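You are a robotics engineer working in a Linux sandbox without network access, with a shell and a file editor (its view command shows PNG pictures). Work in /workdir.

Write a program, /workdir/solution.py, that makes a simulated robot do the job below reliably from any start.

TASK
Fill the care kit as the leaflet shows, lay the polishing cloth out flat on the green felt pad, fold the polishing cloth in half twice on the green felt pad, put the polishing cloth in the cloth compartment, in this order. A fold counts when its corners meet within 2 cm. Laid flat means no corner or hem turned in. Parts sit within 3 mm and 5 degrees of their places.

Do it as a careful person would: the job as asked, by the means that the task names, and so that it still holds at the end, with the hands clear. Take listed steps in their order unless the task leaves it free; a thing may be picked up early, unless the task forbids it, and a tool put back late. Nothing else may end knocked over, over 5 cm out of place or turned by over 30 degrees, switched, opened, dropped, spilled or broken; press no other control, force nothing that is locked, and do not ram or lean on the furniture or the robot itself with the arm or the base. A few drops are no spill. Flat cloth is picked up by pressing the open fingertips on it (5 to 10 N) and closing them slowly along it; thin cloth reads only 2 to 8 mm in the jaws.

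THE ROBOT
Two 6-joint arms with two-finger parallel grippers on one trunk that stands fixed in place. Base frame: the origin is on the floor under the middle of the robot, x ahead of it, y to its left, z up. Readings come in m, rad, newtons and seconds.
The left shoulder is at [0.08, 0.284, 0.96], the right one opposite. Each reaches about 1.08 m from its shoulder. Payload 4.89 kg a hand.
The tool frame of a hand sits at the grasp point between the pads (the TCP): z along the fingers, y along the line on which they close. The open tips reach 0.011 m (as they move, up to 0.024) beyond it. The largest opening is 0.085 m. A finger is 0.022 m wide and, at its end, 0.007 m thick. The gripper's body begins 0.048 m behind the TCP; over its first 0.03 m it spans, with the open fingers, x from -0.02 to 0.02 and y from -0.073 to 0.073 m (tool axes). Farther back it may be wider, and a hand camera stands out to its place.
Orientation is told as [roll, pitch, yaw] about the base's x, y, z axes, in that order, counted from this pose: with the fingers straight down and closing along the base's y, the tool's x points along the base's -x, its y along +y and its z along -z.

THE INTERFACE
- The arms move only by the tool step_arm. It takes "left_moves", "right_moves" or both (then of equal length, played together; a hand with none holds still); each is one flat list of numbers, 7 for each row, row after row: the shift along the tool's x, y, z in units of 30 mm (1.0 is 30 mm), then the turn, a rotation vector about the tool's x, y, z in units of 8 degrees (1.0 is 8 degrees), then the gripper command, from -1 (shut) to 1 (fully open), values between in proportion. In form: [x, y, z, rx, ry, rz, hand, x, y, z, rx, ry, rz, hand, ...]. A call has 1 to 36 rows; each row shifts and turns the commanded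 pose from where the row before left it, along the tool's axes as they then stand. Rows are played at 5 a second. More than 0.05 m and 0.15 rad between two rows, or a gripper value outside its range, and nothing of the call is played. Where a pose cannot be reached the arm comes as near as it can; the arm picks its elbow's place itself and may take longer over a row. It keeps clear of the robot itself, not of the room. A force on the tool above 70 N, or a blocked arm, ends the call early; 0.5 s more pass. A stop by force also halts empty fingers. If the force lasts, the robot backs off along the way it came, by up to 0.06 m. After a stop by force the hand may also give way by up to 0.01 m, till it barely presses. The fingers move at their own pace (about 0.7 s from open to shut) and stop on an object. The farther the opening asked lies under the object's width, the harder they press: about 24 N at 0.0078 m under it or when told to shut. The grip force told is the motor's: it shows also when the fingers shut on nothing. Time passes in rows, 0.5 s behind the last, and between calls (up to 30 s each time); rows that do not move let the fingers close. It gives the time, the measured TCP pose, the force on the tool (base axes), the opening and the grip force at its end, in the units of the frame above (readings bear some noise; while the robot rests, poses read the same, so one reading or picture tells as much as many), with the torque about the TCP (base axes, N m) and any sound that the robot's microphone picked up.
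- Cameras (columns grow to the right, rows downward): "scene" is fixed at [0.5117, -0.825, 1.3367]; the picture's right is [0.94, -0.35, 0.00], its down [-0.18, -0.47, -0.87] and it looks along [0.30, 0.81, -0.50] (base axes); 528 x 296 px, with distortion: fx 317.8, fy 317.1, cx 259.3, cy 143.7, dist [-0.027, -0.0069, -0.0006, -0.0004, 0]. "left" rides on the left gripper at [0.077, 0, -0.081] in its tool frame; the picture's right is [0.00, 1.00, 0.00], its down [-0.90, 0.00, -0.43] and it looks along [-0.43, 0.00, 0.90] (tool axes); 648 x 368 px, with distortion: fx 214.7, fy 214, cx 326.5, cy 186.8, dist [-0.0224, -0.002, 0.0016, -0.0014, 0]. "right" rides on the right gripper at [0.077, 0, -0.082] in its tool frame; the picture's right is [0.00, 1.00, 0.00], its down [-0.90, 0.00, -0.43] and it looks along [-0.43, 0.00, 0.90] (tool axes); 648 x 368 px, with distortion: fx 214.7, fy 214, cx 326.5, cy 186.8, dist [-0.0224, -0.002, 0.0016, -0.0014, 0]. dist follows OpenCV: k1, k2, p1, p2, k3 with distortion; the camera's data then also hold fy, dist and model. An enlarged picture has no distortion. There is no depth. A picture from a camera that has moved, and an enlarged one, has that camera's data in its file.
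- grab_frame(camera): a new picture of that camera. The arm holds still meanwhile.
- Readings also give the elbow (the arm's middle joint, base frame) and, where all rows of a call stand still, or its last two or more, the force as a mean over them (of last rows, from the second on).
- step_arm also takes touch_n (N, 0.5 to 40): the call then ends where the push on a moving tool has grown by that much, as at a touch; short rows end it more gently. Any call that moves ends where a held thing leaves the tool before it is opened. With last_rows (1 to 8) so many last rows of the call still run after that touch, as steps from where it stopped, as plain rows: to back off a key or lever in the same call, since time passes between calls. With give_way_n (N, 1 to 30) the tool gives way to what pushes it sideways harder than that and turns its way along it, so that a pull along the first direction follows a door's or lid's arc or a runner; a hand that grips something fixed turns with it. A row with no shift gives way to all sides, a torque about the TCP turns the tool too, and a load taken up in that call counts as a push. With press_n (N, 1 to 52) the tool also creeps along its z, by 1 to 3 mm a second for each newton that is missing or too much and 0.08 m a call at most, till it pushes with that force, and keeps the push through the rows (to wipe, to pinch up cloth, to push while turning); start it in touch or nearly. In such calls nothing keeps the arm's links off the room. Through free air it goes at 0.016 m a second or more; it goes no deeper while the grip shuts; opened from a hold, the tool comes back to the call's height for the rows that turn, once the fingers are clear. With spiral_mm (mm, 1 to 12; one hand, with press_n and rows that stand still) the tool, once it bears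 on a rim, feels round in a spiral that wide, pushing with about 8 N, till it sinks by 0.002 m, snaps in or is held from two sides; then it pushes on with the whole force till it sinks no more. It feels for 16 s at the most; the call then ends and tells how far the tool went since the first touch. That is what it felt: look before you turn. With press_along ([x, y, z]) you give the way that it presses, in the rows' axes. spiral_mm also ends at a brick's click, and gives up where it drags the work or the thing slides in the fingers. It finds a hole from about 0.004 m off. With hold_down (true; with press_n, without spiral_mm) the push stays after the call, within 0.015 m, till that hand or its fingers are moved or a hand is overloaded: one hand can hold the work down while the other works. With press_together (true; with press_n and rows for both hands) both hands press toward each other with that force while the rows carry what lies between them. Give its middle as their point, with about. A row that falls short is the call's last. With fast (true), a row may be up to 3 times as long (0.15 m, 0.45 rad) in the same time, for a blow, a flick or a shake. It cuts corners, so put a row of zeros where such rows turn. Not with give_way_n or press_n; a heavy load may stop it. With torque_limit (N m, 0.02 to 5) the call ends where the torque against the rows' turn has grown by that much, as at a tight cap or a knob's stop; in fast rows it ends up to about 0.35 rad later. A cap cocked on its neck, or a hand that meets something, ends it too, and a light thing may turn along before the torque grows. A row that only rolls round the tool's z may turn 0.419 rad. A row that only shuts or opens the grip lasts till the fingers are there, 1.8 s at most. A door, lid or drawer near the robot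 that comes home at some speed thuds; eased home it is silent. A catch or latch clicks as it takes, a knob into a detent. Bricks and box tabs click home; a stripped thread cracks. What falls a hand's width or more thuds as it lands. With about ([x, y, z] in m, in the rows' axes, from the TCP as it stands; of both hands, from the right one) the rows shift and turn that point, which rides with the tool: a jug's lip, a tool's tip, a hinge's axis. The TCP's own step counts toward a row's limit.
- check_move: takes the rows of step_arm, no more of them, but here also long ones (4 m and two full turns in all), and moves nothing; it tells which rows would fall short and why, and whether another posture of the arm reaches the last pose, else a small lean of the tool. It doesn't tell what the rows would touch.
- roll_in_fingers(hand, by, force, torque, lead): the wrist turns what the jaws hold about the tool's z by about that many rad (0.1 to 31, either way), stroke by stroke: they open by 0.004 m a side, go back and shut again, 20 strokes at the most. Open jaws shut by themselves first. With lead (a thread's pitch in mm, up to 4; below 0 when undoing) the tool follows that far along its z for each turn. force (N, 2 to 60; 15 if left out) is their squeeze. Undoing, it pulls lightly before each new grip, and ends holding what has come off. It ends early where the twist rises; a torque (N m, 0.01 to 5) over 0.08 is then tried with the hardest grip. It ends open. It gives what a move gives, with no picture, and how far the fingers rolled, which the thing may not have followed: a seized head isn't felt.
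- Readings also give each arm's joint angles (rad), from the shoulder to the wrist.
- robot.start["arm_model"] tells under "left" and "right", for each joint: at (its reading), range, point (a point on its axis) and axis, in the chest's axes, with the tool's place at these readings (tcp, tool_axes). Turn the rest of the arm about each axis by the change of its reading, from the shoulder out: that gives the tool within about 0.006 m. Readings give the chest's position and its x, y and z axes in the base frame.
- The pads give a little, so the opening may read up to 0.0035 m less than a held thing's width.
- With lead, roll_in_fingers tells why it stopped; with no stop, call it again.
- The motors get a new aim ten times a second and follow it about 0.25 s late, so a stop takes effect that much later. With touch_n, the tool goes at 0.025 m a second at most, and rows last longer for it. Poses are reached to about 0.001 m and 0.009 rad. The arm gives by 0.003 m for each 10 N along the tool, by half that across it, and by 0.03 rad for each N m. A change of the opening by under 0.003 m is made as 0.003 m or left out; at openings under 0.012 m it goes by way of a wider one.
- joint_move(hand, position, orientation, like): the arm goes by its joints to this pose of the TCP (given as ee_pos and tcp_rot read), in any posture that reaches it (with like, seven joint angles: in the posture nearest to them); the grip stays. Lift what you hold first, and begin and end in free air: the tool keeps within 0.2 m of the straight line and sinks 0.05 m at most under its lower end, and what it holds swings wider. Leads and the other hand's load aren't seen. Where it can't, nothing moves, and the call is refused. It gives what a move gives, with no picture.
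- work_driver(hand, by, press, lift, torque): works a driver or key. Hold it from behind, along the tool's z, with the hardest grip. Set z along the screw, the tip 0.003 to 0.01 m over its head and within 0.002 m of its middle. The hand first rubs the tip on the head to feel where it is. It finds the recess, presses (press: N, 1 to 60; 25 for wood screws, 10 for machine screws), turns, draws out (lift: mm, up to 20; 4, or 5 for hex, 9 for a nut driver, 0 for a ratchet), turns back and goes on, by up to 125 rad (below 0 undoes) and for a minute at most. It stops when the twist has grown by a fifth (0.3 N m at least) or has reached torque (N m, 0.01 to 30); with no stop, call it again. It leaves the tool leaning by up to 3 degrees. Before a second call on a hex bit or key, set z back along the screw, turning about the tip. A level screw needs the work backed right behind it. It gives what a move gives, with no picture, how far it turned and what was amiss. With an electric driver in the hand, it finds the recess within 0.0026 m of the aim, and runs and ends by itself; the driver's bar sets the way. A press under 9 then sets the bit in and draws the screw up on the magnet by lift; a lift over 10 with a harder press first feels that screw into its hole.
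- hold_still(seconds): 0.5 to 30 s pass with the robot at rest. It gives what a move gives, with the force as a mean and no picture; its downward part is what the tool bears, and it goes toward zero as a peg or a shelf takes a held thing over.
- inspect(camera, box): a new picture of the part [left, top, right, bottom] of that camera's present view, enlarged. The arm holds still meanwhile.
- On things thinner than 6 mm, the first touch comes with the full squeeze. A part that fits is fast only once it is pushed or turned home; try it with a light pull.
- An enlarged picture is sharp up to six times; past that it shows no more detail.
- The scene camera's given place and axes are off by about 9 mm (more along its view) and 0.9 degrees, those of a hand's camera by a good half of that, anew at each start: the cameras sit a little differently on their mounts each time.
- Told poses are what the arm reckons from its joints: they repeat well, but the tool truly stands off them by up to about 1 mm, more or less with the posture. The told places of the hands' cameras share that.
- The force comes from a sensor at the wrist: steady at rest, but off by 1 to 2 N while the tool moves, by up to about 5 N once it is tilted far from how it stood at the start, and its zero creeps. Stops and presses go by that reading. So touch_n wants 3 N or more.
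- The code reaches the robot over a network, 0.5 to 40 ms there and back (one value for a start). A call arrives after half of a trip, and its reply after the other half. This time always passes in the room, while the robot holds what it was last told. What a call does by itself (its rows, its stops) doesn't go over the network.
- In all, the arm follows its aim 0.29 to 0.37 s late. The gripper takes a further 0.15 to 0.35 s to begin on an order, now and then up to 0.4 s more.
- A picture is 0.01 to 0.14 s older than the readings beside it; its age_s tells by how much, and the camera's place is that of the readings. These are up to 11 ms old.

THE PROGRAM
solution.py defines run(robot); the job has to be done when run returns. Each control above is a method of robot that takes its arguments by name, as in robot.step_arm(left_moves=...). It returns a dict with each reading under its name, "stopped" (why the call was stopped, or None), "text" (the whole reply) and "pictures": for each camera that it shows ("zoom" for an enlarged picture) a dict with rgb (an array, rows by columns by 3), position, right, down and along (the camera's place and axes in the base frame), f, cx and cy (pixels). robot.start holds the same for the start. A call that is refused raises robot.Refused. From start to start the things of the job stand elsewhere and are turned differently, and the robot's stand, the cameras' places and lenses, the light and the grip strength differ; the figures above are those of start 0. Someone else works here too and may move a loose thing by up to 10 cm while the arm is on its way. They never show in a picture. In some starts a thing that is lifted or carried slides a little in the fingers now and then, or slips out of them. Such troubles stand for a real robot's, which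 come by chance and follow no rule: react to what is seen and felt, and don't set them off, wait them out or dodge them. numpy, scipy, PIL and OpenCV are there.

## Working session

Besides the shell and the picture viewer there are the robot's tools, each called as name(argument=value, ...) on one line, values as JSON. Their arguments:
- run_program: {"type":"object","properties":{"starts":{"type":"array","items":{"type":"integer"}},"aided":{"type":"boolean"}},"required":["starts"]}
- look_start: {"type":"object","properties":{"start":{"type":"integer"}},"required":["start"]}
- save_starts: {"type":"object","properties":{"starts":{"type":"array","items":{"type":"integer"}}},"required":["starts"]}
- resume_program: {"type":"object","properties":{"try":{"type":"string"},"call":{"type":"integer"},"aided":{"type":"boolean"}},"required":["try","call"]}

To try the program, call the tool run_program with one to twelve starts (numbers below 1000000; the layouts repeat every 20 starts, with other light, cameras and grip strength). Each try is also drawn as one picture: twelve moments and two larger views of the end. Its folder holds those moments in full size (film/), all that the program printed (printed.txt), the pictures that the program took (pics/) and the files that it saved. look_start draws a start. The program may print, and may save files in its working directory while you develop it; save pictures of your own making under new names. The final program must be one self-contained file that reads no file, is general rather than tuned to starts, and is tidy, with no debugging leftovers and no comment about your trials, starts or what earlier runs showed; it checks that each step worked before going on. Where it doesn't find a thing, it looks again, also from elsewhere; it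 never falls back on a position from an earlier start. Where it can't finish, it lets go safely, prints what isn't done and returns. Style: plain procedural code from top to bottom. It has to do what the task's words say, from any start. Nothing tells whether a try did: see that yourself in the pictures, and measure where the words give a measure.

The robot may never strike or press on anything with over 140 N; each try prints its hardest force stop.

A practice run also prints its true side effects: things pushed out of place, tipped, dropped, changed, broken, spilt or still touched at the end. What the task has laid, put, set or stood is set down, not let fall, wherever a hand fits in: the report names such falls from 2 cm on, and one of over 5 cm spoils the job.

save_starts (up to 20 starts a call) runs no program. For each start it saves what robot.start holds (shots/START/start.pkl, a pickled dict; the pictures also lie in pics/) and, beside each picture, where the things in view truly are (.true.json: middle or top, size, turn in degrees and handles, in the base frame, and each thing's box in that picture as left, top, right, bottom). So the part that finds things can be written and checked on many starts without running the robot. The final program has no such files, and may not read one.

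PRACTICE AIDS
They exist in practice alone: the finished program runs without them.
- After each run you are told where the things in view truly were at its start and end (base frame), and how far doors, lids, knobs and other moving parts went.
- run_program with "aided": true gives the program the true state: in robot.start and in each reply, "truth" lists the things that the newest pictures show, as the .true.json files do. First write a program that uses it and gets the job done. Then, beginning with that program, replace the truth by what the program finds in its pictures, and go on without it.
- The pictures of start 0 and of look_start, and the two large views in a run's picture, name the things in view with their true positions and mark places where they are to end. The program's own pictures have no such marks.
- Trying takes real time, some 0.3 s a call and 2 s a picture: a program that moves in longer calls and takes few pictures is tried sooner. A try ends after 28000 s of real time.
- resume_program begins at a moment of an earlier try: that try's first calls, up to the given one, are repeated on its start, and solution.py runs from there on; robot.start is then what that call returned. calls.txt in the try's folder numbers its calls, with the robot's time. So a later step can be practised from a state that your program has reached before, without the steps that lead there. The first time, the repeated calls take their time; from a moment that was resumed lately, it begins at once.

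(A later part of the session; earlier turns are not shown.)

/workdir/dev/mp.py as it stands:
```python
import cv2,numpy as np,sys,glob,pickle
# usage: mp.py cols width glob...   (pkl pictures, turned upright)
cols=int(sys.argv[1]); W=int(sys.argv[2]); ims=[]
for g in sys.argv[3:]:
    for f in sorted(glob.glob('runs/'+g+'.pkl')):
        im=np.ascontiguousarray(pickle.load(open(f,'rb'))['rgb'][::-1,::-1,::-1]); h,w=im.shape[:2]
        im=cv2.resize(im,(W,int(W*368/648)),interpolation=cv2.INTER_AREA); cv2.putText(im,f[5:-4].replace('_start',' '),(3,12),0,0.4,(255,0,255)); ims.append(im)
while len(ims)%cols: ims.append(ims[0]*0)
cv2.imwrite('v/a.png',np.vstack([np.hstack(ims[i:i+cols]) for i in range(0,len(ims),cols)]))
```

```bash
cd /workdir && cat src/40_kit.py
```

```text
# ---------------------------------------------------------------- filling the kit

CAMERA_BOX = ((0.02, 0.0, -0.14), (0.10, 0.035, -0.09))
WRIST_BOX = ((-0.04, 0.0, -0.25), (0.04, 0.04, -0.10))
HOVER = 0.118
POCKET_DEPTH = TRAY_PLATE - TRAY_FLOOR
SIDE_STEPS = (0.0, 0.06, -0.06)

# Where a pocket is felt for, in steps along the pads (the way in which a part can slide) and across them.
PROBE_STEP = 0.0015
PROBES = ((0, 0), (1, 0), (-1, 0), (0, 1), (0, -1), (1, 1), (-1, -1), (1, -1), (-1, 1),
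          (2, 0), (-2, 0), (0, 2), (0, -2), (3, 0), (-3, 0), (4, 0), (-4, 0))


def tray_rims():
    """Points on the tops of the tray's walls and of its divider."""
    rims = [rectangle_edges((0, 0), np.subtract(TRAY_SIZE[:2], 2 * inset), z, 0.004, 0)[0]
            for inset in (0, TRAY_WALL) for z in (TRAY_SIZE[2], TRAY_SIZE[2] - 0.006)]
    divider = [(x, y, TRAY_SIZE[2]) for x in np.arange(-0.096, 0.097, 0.004) for y in (-0.031, -0.025)]
    return placed(S["tray"], np.concatenate(rims + [divider]))


def obstacles(but=None):
    return np.concatenate([tray_rims()] + packed_shapes(0) + loose_shapes(but, 0))


def surroundings(name, spot):
    """What the fingers may meet round a fallen part: the other things, and the tray's and the table's tops."""
    ground = grid(spot, 0.075, 0, 0.003).reshape(-1, 3)
    return np.concatenate([obstacles(but=name), ground + np.outer(ground_height(ground), UP)])


def clearance(q, width, points, more=()):
    """The least gap between these points and the hand."""
    local = (points[np.linalg.norm(points[:, :2] - q[:2], axis=1) < 0.13] - q[:3]) @ tool_axes(q)
    local[:, 1] = np.abs(local[:, 1])
    gap = 0.05
    for low, high in (*finger_boxes(width), CAMERA_BOX, *more):
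        out = np.maximum(low - local, local - high)
        gap = (np.linalg.norm(np.maximum(out, 0), axis=1) + np.minimum(out.max(1), 0)).min(initial=gap)
    return gap


def grasp_pose(name, place, grasp):
    """The hand's pose on a part that stands at a place. It leans only in the plane of the pads."""
    yaw = place[3] + grasp["turn"]
    height = PARTS[name]["hold"] + 0.011 * abs(np.sin(grasp["lean"])) - tip_shortfall(grasp["width"])
    return pose(place[:3] + grasp["along"] * heading(yaw) + height * UP, yaw, grasp["lean"] * heading(yaw)[:2])


def within_reach(q):
    outward = arm_plane("right", q[:3])
    return abs(q[3] - outward) < 2.9 and all(stretch("right", shifted(q, z * UP)) < LONGEST_STRETCH for z in (0, 0.1))


def plan_grasp(name):
    """The grasp, and the turns of the part at both ends, that leave the fingers the most room."""
    part, place, goal, near = PARTS[name], S["loose"][name], pocket_place(name), obstacles(but=name)
    if np.size(part["size"]) == 1:
        kinds = [dict(turn=0.0, along=0.0, width=part["width"])]
        starts, ends = np.radians(range(-130, 131, 10)), goal[3] + np.radians(range(-100, 101, 5))
    else:
        kinds = [dict(turn=0.0, along=a, width=part["size"][1]) for a in (0, -0.012, 0.012, -0.022, 0.022)]
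        kinds += [dict(turn=QUARTER, along=0.0, width=part["size"][0])]
        starts, ends = wrap(place[3], np.pi) + np.pi * vec(-1, 0, 1), goal[3] + np.pi * vec(-1, 0)
    options = []
    for kind in kinds:
        for end in ends:
            for lean in np.arange(0, 0.45, 0.03) * np.sign(np.cos(end + kind["turn"] - arm_plane("right", goal[:3]))):
                grasp = dict(kind, lean=lean, end=end - goal[3])
                q = grasp_pose(name, vec(*goal[:3], end), grasp)
                if within_reach(q) and abs(q[3]) < 2:
                    room = clearance(q, kind["width"] + 0.005, near)
                    worth = min(room, 0.004) - 0.0004 * abs(q[3]) - 0.004 * abs(lean) - 0.05 * abs(kind["along"])
                    options.append((worth - 0.003 * (kind["width"] > 0.07), room, grasp))
                    break
    best = None
    for worth, room, grasp in sorted(options, key=lambda option: -option[0])[:8]:
        for start in starts:
            for spare in (0.02, 0.012):
                trial = dict(grasp, start=start, open=min(grasp["width"] + spare, WIDEST))
                q = grasp_pose(name, vec(*place[:3], start), trial)
                if within_reach(q):
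                    gap = clearance(q, trial["open"], near)
                    total = worth + min(gap, 0.008) + 0.1 * spare - 0.0005 * abs(start - goal[3] - grasp["end"])
                    if best is None or total > best[0]:
                        best = (total, dict(trial, room=min(room, gap)))


def start_place(name, grasp):
    place = S["loose"][name]
    is_round = np.size(PARTS[name]["size"]) == 1
    return vec(*place[:3], grasp["start"] + (0 if is_round else wrap(place[3] - grasp["start"], np.pi)))


def rise(hand, z):
    q = here(hand)
    if q[2] < z - 0.005:
        move(hand, shifted(q, (z - q[2]) * UP))


def pick_part(name, insist):
    """Take hold of a part. Returns the grasp, or None if things were not where they had been seen.

    To insist is to go on although a neighbour is not recognised.
    """
    grasp = plan_grasp(name)
    for _ in range(3):
        if grasp is None:
            return None
        seen = S["loose"][name]
        q = grasp_pose(name, start_place(name, grasp), grasp)
        move("right", shifted(q, (S["table"] + HOVER - q[2]) * UP), step=0.048, width=grasp["open"])
        pic = look("right", seen[:3] + 0.03 * UP, 0.24)
        if not parts_unmoved(pic) and not insist:
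            return None
        S["loose"][name], met = fit_part(without([pic], loose_shapes(but=name))[0], name, S["loose"][name])
        if met < 0.55:
            return None
        q = grasp_pose(name, start_place(name, grasp), grasp)
        if apart(seen, S["loose"][name]) < 0.012 and \
                clearance(q, grasp["open"], obstacles(but=name)) > min(grasp["room"], 0.004) - 0.002:
            break
        grasp = plan_grasp(name)
    else:
        return None
    clear = shifted(q, (height_of(name) - PARTS[name]["hold"] + 0.012) * UP)
    move("right", clear)
    move("right", q, step=0.005, touch_n=5)
    if S["now"]["stopped"]:
        return None
    settle("right", q)
    set_grip(["right"], 0)
    if not holds_part(grasp):
        set_grip(["right"], grasp["open"])
        return None
    return grasp


def held_place(name, grasp):
    """Where the part in the right hand is, going by the hand's pose."""
    q = here("right")
    yaw = q[3] - grasp["turn"]
    return vec(*(q[:3] - grasp_pose(name, vec(0, 0, 0, yaw), grasp)[:3]), yaw)


def holds_part(grasp):
    return abs(opening("right") - grasp["width"] + 0.001) < 0.004


def seat_pose(name, grasp):
    return grasp_pose(name, pocket_place(name) + (0, 0, 0, grasp["end"]), grasp)


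def move_load(q, step):
    """Move the right hand with a part in it. Returns whether the part is still held as it was."""
    width = opening("right")
    if move("right", q, step=step) and opening("right") > width - 0.003:
        return True
    set_grip(["right"], 0)
    return False


def has_load():
    return S["grip"]["right"] == 0 and opening("right") > 0.005


def carry(name, q, load, lowest):
    """Bring the held part over a pose, just so high that its box (in the tool's axes) clears what is on the way.

    lowest is the fingertips' height with that box on the table. Returns whether the part is still held.
    """
    start, width, near = here("right"), opening("right"), obstacles(but=name)
    unseen = [height_of(other) for other in PARTS if other not in (name, *S["packed"], *S["loose"])]
    for z in lowest + np.arange(max([TRAY_SIZE[2], *unseen]) + 0.007, 0.12, 0.003):
        a, b = at_level(start, max(z, start[2])), at_level(q, z)
        if min(clearance(a + (b - a) * k, width, near, [load]) for k in np.linspace(0.1, 0.9, 25)) > 0.006:
            break
    return move_load(a, 0.02) and move_load(b, 0.03)


def carry_part(name, grasp, q):
    """Carry an upright part, with room for it to slide down in the jaws."""
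    part = PARTS[name]
    half = np.max(part["size"]) / 2 + abs(grasp["along"])
    slide = height_of(name) - part["hold"]
    sag = min(slide, 0.022) - 0.005 if holds_part(grasp) else slide
    load = ((-half, 0, -0.03), (half, half, part["hold"] + sag + half * abs(grasp["lean"])))
    return carry(name, q, load, grasp_pose(name, vec(0, 0, S["table"] + sag, 0), grasp)[2])


def track_tray(pic, hidden=()):
    """Follow the tray, which lies loose, in a picture. False if it is no longer close to its place."""
    masked = without([pic], packed_shapes() + loose_shapes() + list(hidden))
    fits = [fit_edges(masked, S["tray"], tray_model, reaches) for reaches in ((0.003, 0.002), (0.008, 0.004, 0.002))]
    place, met = max(fits, key=lambda fit: fit[1])
    if met > 0.6:
        S["tray"] = place
    return met > 0.6


def lower_onto(q):
    """Go straight down on a pose till the hand or its load touches. Returns how far short of it that is."""
    start = shifted(q, (here("right")[2] - q[2]) * UP)
    move("right", start, step=0.02)
    settle("right", start)
    move("right", shifted(q, -0.003 * UP), step=0.003, touch_n=4)
    return here("right")[2] - q[2]


def seat_part(name, grasp, probes):
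    """Lower the held part into its pocket; where it lands on the rim, try again close by."""
    seat = seat_pose(name, grasp)
    for along, across in probes:
        short = lower_onto(shifted(seat, PROBE_STEP * turn(seat[3]) @ vec(along, across, 0)))
        if 0.003 < short < 0.8 * POCKET_DEPTH:
            move("right", shifted(here("right"), -(short + 0.002) * UP), step=0.003, touch_n=9)
        if not holds_part(grasp) or short > POCKET_DEPTH + 0.005:
            return False
        if here("right")[2] - seat[2] < 0.6 * POCKET_DEPTH:
            return True
        move("right", shifted(here("right"), 0.005 * UP))
    return False


def pack_part(name, grasp, probes):
    """Take the held part to its pocket. If it slides in the jaws or will not go in, set it down where it stood."""
    back = here("right")
    del S["loose"][name]
    if carry_part(name, grasp, seat_pose(name, grasp)):
        in_hand = part_points(name, held_place(name, grasp), 0.006)
        if track_tray(look("right", pocket_place(name)[:3], 0.26), [in_hand]) and seat_part(name, grasp, probes):
            S["packed"].append(name)
    if name not in S["packed"] and has_load():
        if apart(here("right"), back) < 0.005 or carry_part(name, grasp, back):
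            lower_onto(back)
    set_grip(["right"], grasp["width"] + 0.005)
    return name in S["packed"]


def standing_place():
    """Where a fallen part is stood up: on the pad, so near the table's edge that a level hand has room."""
    return vec(S["edge"] + 0.06, S["pad"][1] - 0.11, pad_top(), 0)


def lying_grasp(name, place):
    """The hand's pose on a lying part, slanted toward the part's foot, and the pose in which the part stands.

    None where the fingers have no room beside the part.
    """
    part, near = PARTS[name], surroundings(name, place)
    waist = place[:3] + (part["waist"] - height_of(name) / 2) * heading(place[3]) + part["size"] / 2 * UP
    outward = arm_plane("right", waist)
    yaw = outward + np.clip(wrap(place[3] - outward), -2.85, 2.85)
    options = []
    for slant in np.arange(-0.1, 0.55, 0.05):
        clear_lying = (part["size"] / 2 - 0.002 - 0.011 * abs(np.sin(slant))) / np.cos(slant)
        clear_standing = (part["waist"] - 0.004 - 0.011 * np.cos(slant)) / max(np.sin(slant), 0.01)
        past_axis = min(0.016, clear_lying, clear_standing) + tip_shortfall(part["size"])
        q = advanced(pose(waist, yaw, -slant * heading(yaw)[:2]), past_axis)
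        upright = advanced(pose(standing_place()[:3] + part["waist"] * UP, 0, (QUARTER - slant, 0)), past_axis)
        room = min(clearance(q, part["size"] + spare, near, [WRIST_BOX]) for spare in (0, 0.008, 0.016))
        if within_reach(q) and room > -0.001:
            options.append((min(room, 0.002) + 0.004 * slant + 0.3 * min(past_axis, 0.012), q, upright))
    return max(options, key=lambda option: option[0])[1:] if options else None


def stand_up(name, q, upright):
    """Take a part that lies on its side and set it upright. Returns whether that was done."""
    size, high = PARTS[name]["size"], S["table"] + 0.14
    move("right", at_level(advanced(q, -0.06), high - 0.02), advanced(q, -0.06), width=size + 0.016)
    move("right", q, step=0.005, touch_n=5)
    if here("right")[2] < q[2] + 0.004:
        set_grip(["right"], 0)
    half = 0.6 * height_of(name)
    load = ((-half, 0, -0.04), (half, size / 2, size / 2))
    held = abs(opening("right") - size) < 0.005 and carry(name, pose(upright[:3]), load, S["table"] + size / 2)
    held = held and move_load(shifted(upright, 0.025 * UP), 0.03)
    if has_load():
        lower_onto(upright if held else at_level(here("right"), q[2]))
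    set_grip(["right"], size + 0.016)
    clear = advanced(here("right"), -0.05)
    move("right", clear, at_level(clear, high), pose(at_height(clear, high)))
    return held


def view_tray(y):
    """A picture from above a point on the tray's middle line, with the tray's place brought up to date."""
    for _ in range(2):
        pic = look_down("right", placed(S["tray"], vec(0, y, TRAY_PLATE)), 0.19, 0.34)
        if track_tray(pic):
            break
        S["tray"] = sight_tray(S["tray"][:3])
    return pic


def in_pocket(pic, name):
    place = pocket_place(name)
    hiding = [part_points(other, pocket_place(other), 0.002) for other in S["packed"]
              if other != name and height_of(other) > height_of(name) - 0.005]
    return match_part(without([pic], hiding), name, place, 0.008, 0.001, place[2])[0] > 0.16


def empty_pockets():
    """The parts that are not in their pockets, seen from up to three sides."""
    missing = list(PARTS)
    for y in (-0.1, -0.05, -0.15):
        if missing:
            pic = view_tray(y)
            missing = [name for name in missing if not in_pocket(pic, name)]
    return missing


def sight_stray(pics, name):
    """Points that fill a part which has come to lie on the tray or to lean on something; none if it is not seen."""
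    lump = stray_lump(pics + [view_tray(y) for y in (-0.12, 0, 0.12)], name, bench_middle(), 0.36, 0.004)
    if len(lump):
        middle = lump.mean(0)
        pics = [look_closely(middle, aside) for aside in ((0, 0.18), (-0.1, 0), (0, -0.18), (0, 0))]
        lump = stray_lump(pics, name, middle, 0.07, 0.002)
    return lump


def stray_grasp(name, lump):
    """The pose and the opening with which the jaws reach well down a lump's sides, where it is as wide as the part.

    Grasps that lie askew to the lump, or like one that has failed, are worth less.
    """
    middle, deepest = lump.mean(0), 0.034 if name in FLAT_PARTS else 0.018
    sizes = [size for size in np.append(PARTS[name]["size"], height_of(name)) if size < 0.07]
    near, options = surroundings(name, middle), []
    for yaw in np.radians(range(-90, 90, 10)):
        local = (lump - middle) @ turn(yaw)
        askew = abs(np.corrcoef(local[:, 0], local[:, 1])[0, 1])
        for along in np.ptp(local[:, 0]) * vec(0, -0.2, 0.2):
            between = local[np.abs(local[:, 0] - along) < 0.011]
            if len(between) < 0.1 * len(local):
                continue
            low, high = np.percentile(between[:, 1], (1, 99))
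            centre = middle + turn(yaw) @ vec(along, (low + high) / 2, between[:, 2].mean())
            size = min(sizes, key=lambda size: abs(high - low - size))
            misfit = abs(high - low - size)
            failed = sum(apart(q, centre) < 0.008 and abs(wrap(q[3] - yaw, np.pi)) < 0.4 for q in S["failed"])
            worth = -misfit - 0.2 * abs(along) - 0.02 * askew - 0.008 * failed - 0.003 * (size != np.min(PARTS[name]["size"]))
            for spare in (0.02, 0.008):
                width = min(size + misfit + spare, WIDEST)
                for depth in np.arange(deepest, -0.01, -0.002):
                    q = reachable("right", centre - (depth + tip_shortfall(size)) * UP, yaw)
                    if min(clearance(q, size, near), clearance(q, width, near)) > 0.001:
                        grip = 0.5 * min(depth, deepest - 0.006) + min(depth, 0)
                        options.append((worth + grip + 0.15 * spare, q, width))
                        break
    return max(options, key=lambda option: option[0])[1:] if options else None


def fetch_stray(name, lump):
    """Take a part however it lies and set it down on the pad, where there is room. Returns whether it was moved."""
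    grasp = stray_grasp(name, lump) if len(lump) else None
    if grasp is None:
        return False
    q, width = grasp
    move("right", advanced(q, (q[2] - S["table"] - 0.145)), advanced(q, -0.05), width=width)
    move("right", q, step=0.005, touch_n=5)
    if here("right")[2] < q[2] + 0.006:
        set_grip(["right"], 0)
    held = has_load()
    if held:
        half, hang = np.linalg.norm((lump - q[:3])[:, :2], axis=1).max(), q[2] - lump[:, 2].min() + 0.015
        goal = pose(placed(S["pad"], vec(-0.11, -0.12, 0.008)), q[3], q[4:])
        carry(name, goal, ((-half, 0, -0.03), (half, half, hang)), S["table"] + hang)
        if has_load():
            lower_onto(at_level(here("right"), goal[2]))
    else:
        S["failed"].append(q)
    set_grip(["right"], width)
    rise("right", S["table"] + 0.145)
    return held


def search_for(name, misses):
    """Look over the bench anew for a part that may have been moved or may have fallen, and get it upright.

    Returns whether the part was only moved into the open, so that it has to be looked for once more.
    """
    S["tray"] = sight_tray(S["tray"][:3])
    pics = overview(SIDE_STEPS[misses % 3])
    fallen = sight_lying(pics, name) if "waist" in PARTS[name] else None
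    if fallen is None:
        return (name not in S["loose"] or misses > 1) and fetch_stray(name, sight_stray(pics, name))
    S["loose"].pop(name, None)
    poses = lying_grasp(name, fallen)
    if poses is None or misses > 1:
        return fetch_stray(name, lying_points(name, fallen))
    if stand_up(name, *poses):
        S["loose"][name] = standing_place()
    return False


def find_and_pack(name):
    misses, S["failed"] = 0, []
    for attempt in range(8):
        if (attempt or name not in S["loose"]) and search_for(name, misses):
            misses = 0
            continue
        grasp = pick_part(name, attempt > 1) if name in S["loose"] else None
        misses = 0 if grasp else misses + 1
        done = grasp and pack_part(name, grasp, PROBES if attempt > 1 else PROBES[:9])
        rise("right", S["table"] + HOVER)
        if done:
            return
    raise Stuck(f"the {name} could not be packed")


def fill_kit():
    for aside in SIDE_STEPS:
        overview(aside)
        if len(S["loose"]) == len(PARTS):
            break
    missing = list(PARTS)
    for _ in range(2):
        for name in missing:
            find_and_pack(name)
        missing = empty_pockets()
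        if not missing:
            return
        S["packed"] = [name for name in PARTS if name not in missing]
    raise Stuck(f"the {missing[0]} does not stay in its pocket")
```

```bash
cd /workdir && cat src/00_head.py src/30_find.py
```

```text
"""Fill the care kit, lay the polishing cloth flat, fold it twice and put it in its compartment."""
import cv2
import numpy as np
from scipy import ndimage
from scipy.spatial import ConvexHull
from scipy.spatial.transform import Rotation

HANDS = ("left", "right")
UP = np.array([0.0, 0.0, 1.0])
QUARTER = np.pi / 2

# What the robot knows at the moment: last readings, grip commands, camera corrections, things found.
S = {}


def vec(*values):
    return np.array(values, float)


def unit(v):
    return v / (np.linalg.norm(v) + 1e-12)


def heading(angle):
    return vec(np.cos(angle), np.sin(angle), 0)


def bearing(v):
    return float(np.arctan2(v[1], v[0]))


def wrap(angle, period=2 * np.pi):
    return (angle + period / 2) % period - period / 2


def turn(angle):
    return Rotation.from_rotvec([0, 0, angle]).as_matrix()


def at_height(p, z):
    return vec(p[0], p[1], z)


def apart(a, b):
    return float(np.hypot(a[0] - b[0], a[1] - b[1]))


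# ---------------------------------------------------------------- the pad, the tray and the parts

PAD_SIZE = (0.346, 0.346, 0.003)
TRAY_SIZE = (0.202, 0.342, 0.034)
TRAY_FLOOR = 0.006
TRAY_PLATE = 0.022
TRAY_WALL = 0.006
COMPARTMENT = vec(0, 0.07, TRAY_FLOOR)
TRAY_BAYS = (((0, 0.07), (0.19, 0.19)), ((0, -0.098), (0.19, 0.134)))
PLAY = 0.002

# The parts in the leaflet's order. size: diameter or sides; shape: heights with the share of that size
# there; shown: the rings of that shape that bear its colour; tone: that colour, and the heights at
# which to look for it; hold: height of the fingertips on the part; width: what the jaws close on;
# for a part on its side, waist: where along its height it is taken; ends: the rings that can be seen then.
STICK = dict(size=0.018, shape=((0, 1), (0.052, 1), (0.062, 0.67)), shown=(0, 1, 2),
             levels=(0.010, 0.020, 0.030, 0.040, 0.050), hold=0.034, width=0.018, waist=0.031)
PARTS = {
    "wax tin": dict(size=0.056, shape=((0, 0.95), (0.0215, 0.95), (0.023, 1), (0.030, 1), (0.031, 0.97)),
                    shown=(2, 3), ends=(0, 4), seam=0.022,
                    tone="lacquer", levels=(0.030,), hold=0.019, width=0.056, waist=0.018),
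    "cork block": dict(size=(0.080, 0.050), shape=((0, 1), (0.030, 1)), shown=(0, 1),
                       tone="cork", levels=(0.030,), hold=0.019, width=0.050),
    "wax brush": dict(size=0.044, shape=((0, 1), (0.021, 1), (0.0325, 1), (0.040, 0.55), (0.046, 0.52), (0.052, 0.66),
                                         (0.060, 0.55)), shown=(1, 2), ends=(1, 6),
                      tone="beech", levels=(0.022, 0.032), hold=0.041, width=0.028, waist=0.024),
    "oil bottle": dict(size=0.034, shape=((0, 1), (0.061, 1), (0.075, 0.62), (0.091, 0.62)), shown=(0, 1),
                       tone="brown", levels=(0.056, 0.064), hold=0.040, width=0.034, waist=0.035),
    "red wax stick": dict(STICK, tone="red"),
    "yellow wax stick": dict(STICK, tone="yellow"),
    "black wax stick": dict(STICK, tone="black"),
}
FLAT_PARTS = ("wax tin", "cork block")

# For each colour, how well a part has to stand out, and the mix of red, green and blue that shows its edge.
LEAST_MATCH = {"lacquer": 0.29, "yellow": 0.12, "cork": 0.42, "beech": 0.32, "brown": 0.2, "red": 0.24, "black": 0.15}
EDGE_MIX = {"lacquer": (1, 0, -0.6), "yellow": (1, 0, -0.6), "cork": (1, 0, -0.6), "beech": (1, 0, -0.6),
            "brown": (2, 0, -1.7), "red": (2, -2, 0), "black": (-0.6, -0.6, -0.6)}

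# The pockets in the tray's own frame.
POCKETS = {
    "wax tin": (0.058, -0.070), "cork block": (-0.030, -0.068), "wax brush": (0.060, -0.135),
    "oil bottle": (0.004, -0.135), "red wax stick": (-0.076, -0.151),
    "yellow wax stick": (-0.076, -0.113), "black wax stick": (-0.043, -0.132),
}


def height_of(name):
    return PARTS[name]["shape"][-1][0]


def outline(size, z, centre=(0, 0)):
    if np.size(size) == 1:
        return circle_edges(centre, size, z, 32)
    return rectangle_edges(centre, size, z, spacing=0.006)


def pad_model(pic, place):
    return [(mix(pic, -1, 1, 0), *block_outline(pic, place, PAD_SIZE), 0.08)]


def tray_model(pic, place):
    """The tray's outline where it is plain to see, the inner edges of its rims and its empty pockets."""
    wood = mix(pic, 0, 0, 1.1)
    points, normals = block_outline(pic, place, TRAY_SIZE)
    toward = (pic["eye"] - place[:3]) @ turn(place[3]) - points
    side_face = TRAY_SIZE[2] * (toward * normals).sum(1) / toward[:, 2]
    plain = (side_face < 0.0005) | (side_face > 0.012)
    edges = [(wood, points[plain], normals[plain], 0.3)]
    edges += [(-wood, *rectangle_edges(centre, size, TRAY_SIZE[2]), 0.15) for centre, size in TRAY_BAYS]
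    for name, centre in POCKETS.items():
        if name not in S["packed"]:
            edges.append((-wood, *outline(np.add(PARTS[name]["size"], PLAY), TRAY_PLATE, centre), 0.09))
    return edges


def find_pad(pic, table):
    """The pad's place, from one picture; its known size tells the table's height."""
    centre, cell = pic["eye"][:2] + (0.2, 0), 0.004
    for _ in range(2):
        plan = plan_view([pic], "felt", centre, 0.6, [table], cell, unseen=0.35)
        score, spot, yaw = best_match(plan, centre, cell, PAD_SIZE[:2], np.radians(range(-30, 31, 3)), 0.03)
        if score < 0.45:
            return None
        place, met = fit_edges([pic], vec(*spot, table, yaw), pad_model, (0.02, 0.01, 0.005), (0, 1, 2, 3))
        table = place[2]
    return place if met > 0.35 else None


def table_ends(pics, start, way, across, gap):
    """How far the table's top goes on from a point, along lines that lie side by side.

    What hides the top for less than the gap (mm) is taken for a thing that stands on it.
    """
    ahead = np.arange(0.008, 0.6, 0.001)
    lines = start + across[:, None, None] * np.cross(UP, way) + ahead[None, :, None] * way
    ends = []
    for pic in pics:
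        seen = sample(pic, pic["free"], lines) > 0.99
        top = seen & (sample(pic, likeness(pic, "table"), lines) > 0.5)
        beyond = ndimage.binary_opening(seen & ~top, np.ones((1, 5)))
        room = ndimage.binary_opening(~top, np.ones((1, gap)), border_value=1)
        edge = (beyond & room)[:, 1:] & top[:, :-1]
        ends += list(ahead[1:][edge.argmax(1)][edge.any(1)])
    return np.median(ends) if len(ends) > 8 else None


def find_tray(pics, near, half):
    """The tray's place near a point. Which end has the pockets is told while they are empty, and then kept."""
    cell, z = 0.003, S["table"] + TRAY_SIZE[2]
    plan = plan_view(pics, "pine", near, half + 0.22, [z], cell, unseen=0.4)
    allowed = np.abs(grid((0, 0), half + 0.22, 0, cell)).max(-1) < half
    score, spot, yaw = best_match(plan, near, cell, TRAY_SIZE[:2], np.radians(range(-45, 46, 3)), 0.02, allowed)
    first = S["tray"] is None
    yaws = [yaw, yaw + np.pi] if first else [S["tray"][3] + wrap(yaw - S["tray"][3], np.pi)]
    fits = [fit_edges(pics, vec(*spot, S["table"], yaw), tray_model, (0.016, 0.008, 0.004, 0.003),
                      (0, 1, 2, 3) if first else (0, 1, 3)) for yaw in yaws]
    place, met = max(fits, key=lambda fit: fit[1])
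    place[2] = S["table"]
    return place if score > 0.15 and met > (0.3 if first else 0.5) else None


def part_rings(name, rings=None, margin=0.0):
    """Points round a part at close heights, in its own frame, with their outward normals."""
    part = PARTS[name]
    heights, shares = np.transpose([part["shape"][k] for k in rings] if rings else part["shape"])
    levels = np.unique(np.r_[heights, np.arange(heights[0], heights[-1], 0.006)])
    found = [outline(np.multiply(part["size"], np.interp(z, heights, shares)) + 2 * margin, z) for z in levels]
    return np.concatenate([f[0] for f in found]), np.concatenate([f[1] for f in found])


def part_points(name, place, margin=0.0):
    return placed(place, part_rings(name, margin=margin)[0])


def without(pics, shapes):
    """The pictures with these convex things masked out."""
    pics = [dict(pic, free=pic["free"].copy()) for pic in pics]
    for pic in pics:
        for points in shapes:
            blot(pic, pic["free"], points)
    return pics


def tray_points(margin=0.0):
    half = np.divide(TRAY_SIZE, 2) + margin
    return placed(S["tray"], box_corners((-half[0], -half[1], 0), (half[0], half[1], TRAY_SIZE[2])))


def foot_height(spot):
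    on_pad = np.abs((at_height(spot, 0) - S["pad"][:3]) @ turn(S["pad"][3]))[:2].max() < PAD_SIZE[0] / 2
    return S["table"] + on_pad * PAD_SIZE[2]


def ground_height(points):
    """The height of the table or of the tray under these points."""
    local = ((points - S["tray"][:3]) @ turn(S["tray"][3]))[..., :2]
    height = TRAY_SIZE[2] * (np.abs(local) < np.divide(TRAY_SIZE[:2], 2)).all(-1)
    for (centre, size), floor in zip(TRAY_BAYS, (TRAY_FLOOR, TRAY_PLATE)):
        height = np.where((np.abs(local - centre) < np.divide(size, 2)).all(-1), floor, height)
    return S["table"] + height


def on_bench(points):
    """Which points lie on the part of the table where loose parts can be; the leaflet is behind the tray."""
    x, y = points[..., 0], points[..., 1]
    depth = np.where(y < S["tray"][1] - TRAY_SIZE[1] / 2 - 0.02, 0.16, TRAY_SIZE[0] / 2)
    return (x > S["edge"]) & (x < S["tray"][0] + depth) & (y > S["end"]) & (y < S["pad"][1] + 0.05)


def match_part(pics, name, centre, half, cell=0.002, foot=None):
    """The best place near a point for an upright part, and how well it stands out. In the tray, give its foot's height."""
    part = PARTS[name]
    span = half + np.max(part["size"])
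    slim = np.max(part["size"]) < 0.02
    heights = (foot or S["table"]) + vec(*part["levels"])
    tone = part["tone"].replace("black", "shiny black") if foot else part["tone"]
    plan = plan_view(pics, tone, centre, span, heights, cell, strict=slim)
    cells = grid(centre, span, 0, cell)
    allowed = (np.abs(cells[..., :2] - centre[:2]).max(-1) <= half) & on_bench(cells)
    yaws = [0.0] if np.size(part["size"]) == 1 else np.radians(range(-90, 90, 6))
    score, spot, yaw = best_match(plan, centre, cell, part["size"], yaws, 0.008, allowed)
    return score, None if spot is None else vec(*spot, foot or foot_height(spot), yaw)


def part_model(name):
    points, normals = part_rings(name, PARTS[name]["shown"])

    def model(pic, place):
        pixels = project(pic, placed(place, points))
        hull = ConvexHull(pixels).equations
        depth = -(pixels @ hull[:, :2].T + hull[:, 2]).max(1)
        on_outline = depth < 0.0002 * pic["focal"][0] / np.linalg.norm(place[:3] - pic["eye"])
        return [(mix(pic, *EDGE_MIX[PARTS[name]["tone"]]), points[on_outline], normals[on_outline], 0.15)]
    return model


def fit_part(pic, name, place):
    """An upright part's place by its outline, which is tried at several distances from the camera."""
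    free = (0, 1) if np.size(PARTS[name]["size"]) == 1 else (0, 1, 3)
    away = np.r_[unit(place[:2] - pic["eye"][:2]), 0, 0]
    fits = [fit_edges([pic], place + by * away, part_model(name), (0.006, 0.003, 0.002), free)
            for by in (0, -0.008, 0.008, -0.016, 0.016)]
    return max(fits, key=lambda fit: fit[1])


def pocket_place(name):
    return vec(*placed(S["tray"], vec(*POCKETS[name], TRAY_FLOOR)), S["tray"][3])


def packed_shapes(margin=0.003):
    return [part_points(name, pocket_place(name), margin) for name in S["packed"]]


def loose_shapes(but=None, margin=0.003):
    return [part_points(name, place, margin) for name, place in S["loose"].items() if name != but]


def other_things(name):
    """What to mask out when looking for a part; for a black one also the shadows round the others' feet."""
    shapes = [tray_points(0.003)] + packed_shapes() + loose_shapes(name)
    if PARTS[name]["tone"] == "black":
        wide = [tray_points(0.012)] + loose_shapes(name, 0.012)
        shapes += [points[points[:, 2] < points[:, 2].min() + 0.005] for points in wide]
    return shapes


def spot_parts(pics, centre, half):
    """Note where the loose parts stand, the large ones first so that they are not taken for small ones."""
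    S["loose"] = {}
    for name in sorted(PARTS, key=lambda name: -np.max(PARTS[name]["size"])):
        if name not in S["packed"]:
            score, place = match_part(without(pics, other_things(name)), name, centre, half)
            if score > LEAST_MATCH[PARTS[name]["tone"]]:
                S["loose"][name] = place


def parts_unmoved(pic):
    """Refine the places of the loose parts in a picture. False if one of them has gone from its place."""
    unmoved = True
    for name, place in S["loose"].items():
        masked = without([pic], other_things(name))[0]
        if sample(masked, masked["free"], part_points(name, place)[None]).mean() > 0.6:
            score, found = match_part([masked], name, place, 0.03, 0.001)
            if score > 0.8 * LEAST_MATCH[PARTS[name]["tone"]]:
                S["loose"][name] = found
            else:
                unmoved = False
    return unmoved


def match_lying(pics, name, centre, half):
    """The best place near a point for a part that lies on its side, and how well it stands out there."""
    part, cell = PARTS[name], 0.002
    cells = grid(centre, half, S["table"] + part["size"] / 2, cell)
    wide, long = int((part["size"] + 0.02) / cell), int((part["size"] + height_of(name) + 0.02) / cell)
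    shown, count = 0.0, 0
    for pic in pics:
        seen = (sample(pic, pic["free"], cells) > 0.99) & on_bench(cells)
        plan = sample(pic, mix(pic, *EDGE_MIX[part["tone"]]), cells)
        ground = np.max([ndimage.grey_opening(np.where(seen, plan, unseen), size)
                         for size, unseen in (((wide, wide), 9), ((1, long), -9), ((long, 1), -9))], 0)
        shown, count = shown + seen * np.clip((plan - ground) / 0.6, 0, 1), count + seen
    score, spot, yaw = best_match(ndimage.grey_closing(shown / np.maximum(count, 1), 5), centre, cell,
                                  (height_of(name), part["size"]), np.radians(range(0, 180, 6)), 0.008)
    return score, vec(*spot, foot_height(spot), yaw)


def lying_edges(name):
    """Points and normals of a lying part's flanks and of the upper halves of its rings; x is toward its top."""
    heights, shares = np.transpose(PARTS[name]["shape"])
    radius, ends = PARTS[name]["size"] / 2, PARTS[name].get("ends", range(len(heights)))
    edges = [((x, side * radius * np.interp(x, heights, shares), 0), (0, side, 0))
             for x in np.arange(heights[ends[0]] + 0.002, heights[-1], 0.002) for side in (1, -1)]
    edges += [((heights[k], radius * shares[k] * np.sin(a), radius * shares[k] * np.cos(a)),
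               (-1 if k == ends[0] else 1, 0, 0)) for k in ends for a in np.linspace(-1.2, 1.2, 9)]
    points, normals = np.swapaxes(edges, 0, 1)
    return points + (-heights[-1] / 2, 0, radius), normals


def lying_points(name, place):
    x, y, z = part_rings(name)[0].T
    return placed(place, np.column_stack([z - height_of(name) / 2, y, PARTS[name]["size"] / 2 - x]))


def seam_depth(pic, name, place):
    """How dark the line is at which a lying part's lid should begin."""
    if "seam" not in PARTS[name]:
        return 0.0
    radius, seam = PARTS[name]["size"] / 2, PARTS[name]["seam"] - height_of(name) / 2
    lines = np.array([[(seam + x, radius * np.sin(a), radius * (1 + np.cos(a))) for x in np.linspace(-0.002, 0.002, 21)]
                      for a in np.linspace(-1.2, 1.2, 15)])
    profile = np.median(sample(pic, pic["tones"], placed(place, lines))[..., 2], 0)
    return min((ndimage.grey_closing(profile, 11) - profile).max(), 0.2)


def fit_lying(pic, name, place):
    """A lying part's place, with the yaw toward its top, and the share of its edges that were met.

    Edges that are much fainter than its flanks are taken for those of its shadow.
    """
    image, (points, normals) = mix(pic, *EDGE_MIX[PARTS[name]["tone"]]), lying_edges(name)

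    def fit(start, least, reaches):
        return fit_edges([pic], start, lambda *_: [(image, points, normals, least)], reaches)

    fits = []
    for yaw in (place[3], place[3] + np.pi):
        rough = fit(vec(*place[:3], yaw), 0.15, (0.008, 0.005, 0.003))[0]
        falls = snap(pic, image, placed(rough, points), normals @ turn(rough[3]).T, 0.002)[1]
        least = np.clip(0.7 * np.median(falls), 0.15, 0.35)
        fits += [fit(rough + np.r_[by * heading(rough[3]), 0], least, (0.002, 0.002)) for by in np.linspace(-0.018, 0.018, 13)]
    place, met = max(fits, key=lambda found: found[1] + seam_depth(pic, name, found[0]))
    tone = {"black": "shiny black", "lacquer": "yellow"}.get(PARTS[name]["tone"], PARTS[name]["tone"])
    coloured = sample(pic, likeness(pic, tone), placed(place, points - 0.0015 * normals)[None]).mean()
    return place, met * (coloured > 0.08)


def silhouette(pic, points):
    outside = np.ones_like(pic["free"])
    blot(pic, outside, points)
    return outside == 0


def known_places(but):
    places = {name: pocket_place(name) for name in S["packed"]}
    return places | {name: place for name, place in S["loose"].items() if name != but}


def foreign(pic, name):
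    """Which pixels have this part's colour, or show neither the table, the pad, the tray nor a flat part's top."""
    def has(tone):
        return likeness(pic, tone) > 0.5

    known = (has("table") & ~has("black") | has("felt")) & ~silhouette(pic, tray_points(-0.003))
    known |= has("shaded pine") & silhouette(pic, tray_points(0.003))
    if name != "wax brush":
        known &= ~has(PARTS[name]["tone"]) | pic["glare"]
    for other, place in known_places(name).items():
        if other in FLAT_PARTS:
            known |= has(PARTS[other]["tone"]) & silhouette(pic, part_points(other, place, 0.003))
    pixel = (pic["eye"][2] - S["table"]) / pic["f"]
    gap = np.ones((int(0.006 / pixel) + 1,) * 2)
    labels, _ = ndimage.label(ndimage.binary_opening(known, gap))
    return (labels == 0) | (np.bincount(labels.ravel()) * pixel ** 2 < 0.8 * np.min(PARTS[name]["size"]) ** 2)[labels]


def stray_lump(pics, name, centre, half, cell):
    """Points that fill the largest space which no picture shows to be empty and no known part takes up."""
    cells = np.array([grid(centre, half, S["table"] + z, cell) for z in np.arange(0.002, 0.11, cell)])
    solid, views = on_bench(cells) & (cells[..., 2] > ground_height(cells)), 0
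    tall = [part_points(other, place, 0.003) for other, place in known_places(name).items() if other not in FLAT_PARTS]
    for pic in without(pics, tall):
        layers = np.dstack([pic["free"], foreign(pic, name), silhouette(pic, tray_points())])
        free, strange, before_tray = np.moveaxis(sample(pic, layers, cells), -1, 0)
        sight = cells - pic["eye"]
        behind = pic["eye"] + sight * (S["table"] - pic["eye"][2]) / sight[..., 2:]
        seen = (free > 0.99) & (on_bench(behind - (0.01, 0.01, 0)) | (before_tray > 0.5))
        solid &= ~seen | (strange > 0.5)
        views += seen
    labels, _ = ndimage.label(ndimage.binary_opening(solid & (views > 1), np.ones((round(0.008 / cell) + 1,) * 3)))
    sizes = np.bincount(labels.ravel())
    sizes[0] = 0
    if sizes.max() * cell ** 3 < 3e-6:
        return np.zeros((0, 3))
    middle = cells[labels == sizes.argmax()].mean(0)
    close = np.linalg.norm(cells - middle, axis=-1) < max(height_of(name), np.max(PARTS[name]["size"]))
    return cells[close & (sizes > 0.15 * sizes.max())[labels]]
```

```bash
cd /workdir && sed -n 292,312p runs/127_start435/log.txt | cut -c1-170; sed -n 259,279p runs/127_start442/log.txt | cut -c1-170; grep -n -A28 'def sight_lying' src/35_survey.py; cat dev/off.py; cat dev/ly.py
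```

```text
#214 t=310.9 sight_lying/look_closely r q=[0.7752, -0.4348, 0.8843, 0.003, -0.002, -0.0] F=[-0.9, 0.0, -0.5] w=0.0  
#215 PIC 069_look_closely right
   ! lying oil bottle [0.719, -0.433, 0.74, -0.002] 0.7 [0.69, -0.433, 0.757]
   fit oil bottle [0.6846, -0.4362, 0.7395, 0.0] 0.47 err [-5.4, -3.2] [0.69, -0.433, 0.757]
#216 t=313.1 search_for/stand_up r q=[0.7318, -0.4328, 0.7978, 0.004, -0.504, 0.0017] F=[-1.5, -1.2, -1.0] w=0.05  
#217 t=316.1 search_for/stand_up r q=[0.7034, -0.4333, 0.7459, -0.0065, -0.496, 0.0014] F=[-2.0, -1.0, -1.4] w=0.05  
#218 t=317.5 stand_up/set_grip r q=[0.7034, -0.4333, 0.7459, -0.0065, -0.496, 0.0014] F=[-1.9, -0.7, -1.5] w=0.0331  
#219 t=319.4 carry/move_load r q=[0.7035, -0.4334, 0.8395, -0.0065, -0.496, 0.0014] F=[-2.0, -1.3, -2.1] w=0.0331  
#220 t=323.0 carry/move_load r q=[0.6643, 0.0053, 0.8382, 0.003, -0.002, -0.005] F=[-0.4, -0.1, -1.0] w=0.0331  
#221 t=325.2 stand_up/move_load r q=[0.6624, 0.0055, 0.802, -0.0077, 1.0731, 0.0028] F=[-5.3, 2.4, 11.6] w=0.0331  
#222 t=326.0 stand_up/lower_onto r q=[0.6645, 0.0053, 0.8017, -0.0047, 1.072, 0.0003] F=[-5.2, 2.4, 10.9] w=0.0331  
#223 t=327.1 stand_up/lower_onto r q=[0.6654, 0.0049, 0.8019, -0.0068, 1.073, -0.0033] F=[-1.4, 1.1, 0.6] w=0.0331 stopped in row 3 (right hand): the force on the tool ch
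#224 t=328.5 stand_up/set_grip r q=[0.6667, 0.0055, 0.8019, -0.0023, 1.069, -0.0078] F=[-1.2, 1.0, 0.5] w=0.05  
#225 t=331.5 search_for/stand_up r q=[0.623, 0.0057, 0.8797, 0.002, -0.002, -0.003] F=[-0.9, 0.4, -0.2] w=0.05  
   ! stand_up oil bottle True
   plan {'turn': 0.0, 'along': 0.0, 'width': 0.034, 'lean': 0.0, 'end': 0.0, 'start': 0.0, 'open': 0.054, 'room': 0.013}
#226 t=333.1 find_and_pack/pick_part r q=[0.654, 0.0053, 0.8571, 0.004, 0.002, 0.004] F=[-0.7, -0.1, 0.0] w=0.054  
#227 PIC 070_pick_part right
   fit oil bottle [0.6645, 0.0031, 0.7425, 0.0] 0.55 err None None
#228 t=334.1 find_and_pack/pick_part r q=[0.6648, 0.0029, 0.845, -0.007, -0.002, -0.003] F=[-0.6, -0.1, -0.5] w=0.054  
#229 t=337.4 find_and_pack/pick_part r q=[0.6647, 0.0029, 0.7811, 0.004, -0.0, 0.004] F=[-0.9, -0.3, -1.0] w=0.054  
#201 t=315.4 sight_lying/look_closely r q=[0.836, -0.2257, 0.8851, -0.002, 0.002, -0.0] F=[-0.6, 0.7, 0.3] w=0.0  
#202 PIC 064_look_closely right
   ! lying oil bottle [0.778, -0.222, 0.739, -0.005] 0.81 [0.748, -0.222, 0.757]
   fit oil bottle [0.7435, -0.2188, 0.7393, 0.0] 0.49 err [-4.5, 3.2] [0.748, -0.222, 0.757]
#203 t=318.6 search_for/stand_up r q=[0.7899, -0.2206, 0.7978, -0.002, -0.498, 0.001] F=[0.1, 0.5, 0.8] w=0.0499  
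#204 t=321.6 search_for/stand_up r q=[0.7608, -0.2221, 0.7455, -0.002, -0.498, 0.001] F=[0.4, 0.8, 0.4] w=0.0499  
#205 t=323.7 stand_up/set_grip r q=[0.7607, -0.222, 0.7455, -0.0008, -0.503, 0.0031] F=[-0.6, 0.3, 0.5] w=0.0335  
#206 t=325.0 carry/move_load r q=[0.7605, -0.2219, 0.8004, -0.0008, -0.504, 0.0031] F=[0.1, 0.8, -0.7] w=0.0335  
#207 t=327.7 carry/move_load r q=[0.7144, 0.0554, 0.7991, -0.001, -0.0, -0.004] F=[0.0, 0.5, -0.3] w=0.0335  
#208 t=329.9 stand_up/move_load r q=[0.7115, 0.0555, 0.8014, -0.0046, 1.075, 0.0002] F=[-3.0, 1.8, 9.2] w=0.0335  
#209 t=330.8 stand_up/lower_onto r q=[0.7137, 0.0557, 0.8012, -0.0026, 1.073, -0.0005] F=[-3.6, 2.9, 7.6] w=0.0335  
#210 t=331.8 stand_up/lower_onto r q=[0.7145, 0.0553, 0.8013, 0.001, 1.072, -0.0018] F=[-0.3, 2.0, 1.1] w=0.0335 stopped in row 2 (right hand): the force on the tool chan
#211 t=333.3 stand_up/set_grip r q=[0.7154, 0.0547, 0.8013, 0.001, 1.072, -0.0018] F=[-0.4, 2.3, 1.9] w=0.0504  
#212 t=336.4 search_for/stand_up r q=[0.6719, 0.0551, 0.8796, 0.002, -0.004, -0.001] F=[-0.1, 0.6, 0.9] w=0.0504  
   ! stand_up oil bottle True
   plan {'turn': 0.0, 'along': 0.0, 'width': 0.034, 'lean': 0.0, 'end': 0.0, 'start': 0.0, 'open': 0.054, 'room': 0.013}
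#213 t=338.1 find_and_pack/pick_part r q=[0.7028, 0.0552, 0.8567, -0.007, -0.001, -0.002] F=[-0.6, 0.4, 1.1] w=0.0543  
#214 PIC 065_pick_part right
   fit oil bottle [0.7118, 0.0522, 0.7423, 0.0] 0.6 err [7.8, -2.8] [0.704, 0.055, 0.788]
#215 t=339.3 find_and_pack/pick_part r q=[0.7115, 0.052, 0.8442, 0.002, -0.0, 0.005] F=[-0.1, 0.8, 0.3] w=0.0543  
#216 t=342.5 find_and_pack/pick_part r q=[0.7119, 0.0521, 0.7822, 0.001, -0.004, -0.002] F=[-0.2, 1.3, 0.9] w=0.0543  
92:def sight_lying(pics, name):
93-    """The place of a part that has fallen on its side, or None.
94-
95-    What looks like it is seen again from right above, where an upright part cannot pass for a lying one.
96-    """
97-    pics = without(pics, other_things(name))
98-    for _ in range(3):
99-        score, place = match_lying(pics, name, bench_middle(), 0.45)
100-        if score < 0.22:
101-            break
102-        pics = without(pics, [lying_points(name, place)])
103-        for _ in range(2):
104-            pic = without([look_closely(place)], other_things(name))[0]
105-            place, met = fit_lying(pic, name, match_lying([pic], name, place, 0.08)[1])
106-            score, upright = match_part([pic], name, place, 0.05)
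107-            if score > 0.1 and fit_part(pic, name, upright)[1] > max(met, 0.85):
108-                S["loose"][name] = upright
109-                return None
110-            if met < 0.55:
111-                break
112-            if met > (0.73 if name in FLAT_PARTS else 0.6) and apart(place, pic["eye"]) < 0.025:
113-                return place
114-    return None
115-
116-
117-def calibrate(pics, place, model, reaches):
118-    """Fit a thing's place and the camera's mount error together, from new first guesses till the edges are met."""
119-    hand, fits = pics[0]["hand"], []
120-    for shift in [np.zeros(3)] + [0.014 * heading(k * QUARTER / 2) for k in range(8)]:
import sys,glob,pickle,os
for f in sorted(glob.glob('/workdir/src/*.py')): exec(compile(open(f).read(),f,'exec'))
np.set_printoptions(precision=4,suppress=True,linewidth=200)
S["grey"]={}; S["mount"]={h:np.zeros(6) for h in HANDS}
def L(d,n):
    p=pickle.load(open(f'{d}/{n}.pkl','rb')); return prepared(p,p['hand'],p['q'],p['width'])
def TR(d):
    s=int(d.split('start')[1])%20; import json; T={}
    for f in glob.glob(f'/workdir/shots/{s}/pics/*.true.json'): T.update({t['name']:t for t in json.load(open(f))['things']})
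    for f in glob.glob(d+'/p_*.pkl'): T.update({t['name']:t for t in pickle.load(open(f,'rb'))['truth'] or []})
    return T
def show(ims,cols,W=None,out='v/a.png'):
    ims=[np.clip(i,0,255).astype(np.uint8) for i in ims]; ims=[i if i.ndim==3 else np.dstack([i]*3) for i in ims]
    W=W or 1400//cols; H=int(W*ims[0].shape[0]/ims[0].shape[1]); ims=[cv2.resize(i,(W,H),interpolation=cv2.INTER_AREA) for i in ims]
    while len(ims)%cols: ims.append(ims[0]*0)
    cv2.imwrite(out,np.vstack([np.hstack(ims[i:i+cols]) for i in range(0,len(ims),cols)])[...,::-1])
def tv(pic,c,half,z,cell=0.001,image=None):
    return np.ascontiguousarray(sample(pic,pic['rgb'] if image is None else image,grid(c,half,z,cell))[::-1,::-1])
DS=sorted(glob.glob('runs/03[23]_start*'))
def LS(f):
    f=glob.glob('runs/'+f+'*.pkl')[0]; p=pickle.load(open(f,'rb')); S.update(p['S']); o=prepared(p,p['hand'],p['q'],p['width']); o['T']={t['name']:t for t in p.get('truth') or []}; return o
def LG(f,G=None):
    f=f if f.endswith('.pkl') else glob.glob('runs/'+f+'*.pkl')[0]; p=pickle.load(open(f,'rb')); S.update(p['S']); h=p['hand']
    if G and h in S['grey']:
        k=G/S['grey'][h].mean(); S['grey']=dict(S['grey']); S['grey'][h]=S['grey'][h]*k; p['rgb']=np.clip(p['rgb']*k,0,255).astype(np.uint8)
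    o=prepared(p,h,p['q'],p['width']); o['T']={t['name']:t for t in p.get('truth') or []}; return o
def LH(f,G=None,gam=1.35):
    p=pickle.load(open(f,'rb')); S.update(p['S']); h=p['hand']
    if G and h in S['grey'] and S['grey'][h].mean()<G-8:
        g=S['grey'][h]; gam=1+(gam-1)*min(1,(G-g.mean())/45); S['grey']=dict(S['grey']); S['grey'][h]=g*G/g.mean()
        p['rgb']=np.clip(S['grey'][h]*((p['rgb']+4.0)/g)**gam-4,0,255).astype(np.uint8)
    o=prepared(p,h,p['q'],p['width']); o['T']={t['name']:t for t in p.get('truth') or []}; return o
exec(open('dev/off.py').read())
import re
from multiprocessing import Pool
def job(a):
    f,name=a
    try:
        p=LG(f); S.setdefault('end',-0.6); S.setdefault('loose',{})
        t=p['T'].get(name)
        pic=without([p],other_things(name))[0]
        c=vec(*(p['eye'][:2]),S['table'])
        place,met=fit_lying(pic,name,match_lying([pic],name,c,0.08)[1])
        sc,up=match_part([pic],name,place,0.05)
        um=fit_part(pic,name,up)[1] if up is not None else -1
        return f"{f[5:-17]:20s} {name:17s} lying {met:.2f} upright {um:.2f} score {sc:.2f} off {apart(place,p['eye']):.3f} truth {t and (t['centre'], round(apart(t['centre'],place),3))}"
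    except Exception as e: return f'{f} {e!r}'
J=[]
for f in sorted(glob.glob('runs/*/log.txt')):
    L_=open(f).read().split('\n')
    for i,l in enumerate(L_):
        m=re.search(r'PIC (\d+_(?:sight_lying|look_closely))',l)
        if m:
            n=next((re.match(r'   ! lying (.*?) \[',x) for x in L_[i+1:i+3] if x.startswith('   ! lying')),None)
            g=f[:-7]+m.group(1)+'.pkl'
            if n and os.path.exists(g): J.append((g,n.group(1)))
with Pool(6) as P: print('\n'.join(P.map(job,J)))
```

```bash
cd /workdir && grep -h '! lying oil' runs/*/log.txt | cut -c1-120; python3 dev/mp.py 3 520 '127_start435/069*' '127_start435/070*' '127_start435/071*' '127_start442/064*' '127_start442/065*' '127_start442/066*'
```

```text
   ! lying oil bottle [0.665, -0.259, 0.739, 0.098] 0.17 [0.675, -0.259, 0.786]
   ! lying oil bottle [0.645, -0.257, 0.739, 3.139] 0.17 [0.672, -0.258, 0.786]
   ! lying oil bottle [0.768, -0.434, 0.739, 0.394] 0.17 [0.778, -0.431, 0.786]
   ! lying oil bottle [0.656, -0.013, 0.738, 1.823] 0.69 [0.657, -0.014, 0.757]
   ! lying oil bottle [0.604, -0.306, 0.739, 3.338] 0.71 [0.604, -0.307, 0.757]
   ! lying oil bottle [0.669, -0.387, 0.739, 5.61] 0.68 [0.668, -0.387, 0.757]
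   ! lying oil bottle [0.759, -0.312, 0.739, 0.159] 0.17 [0.733, -0.316, 0.786]
   ! lying oil bottle [0.761, -0.317, 0.739, -0.005] 0.15 [0.734, -0.317, 0.786]
   ! lying oil bottle [0.727, 0.037, 0.742, 1.39] 0.68 [0.728, 0.034, 0.76]
   ! lying oil bottle [0.642, 0.006, 0.742, 0.106] 0.17 [0.654, 0.005, 0.789]
   ! lying oil bottle [0.769, -0.435, 0.74, 0.1] 0.22 [0.78, -0.436, 0.786]
   ! lying oil bottle [0.754, -0.37, 0.739, 3.338] 0.66 [0.755, -0.371, 0.757]
   ! lying oil bottle [0.719, -0.433, 0.74, -0.002] 0.7 [0.69, -0.433, 0.757]
   ! lying oil bottle [0.818, -0.456, 0.739, 0.017] 0.34 [0.829, -0.46, 0.786]
   ! lying oil bottle [0.79, -0.306, 0.739, -0.024] 0.17 [0.785, -0.305, 0.786]
   ! lying oil bottle [0.778, -0.222, 0.739, -0.005] 0.81 [0.748, -0.222, 0.757]
```

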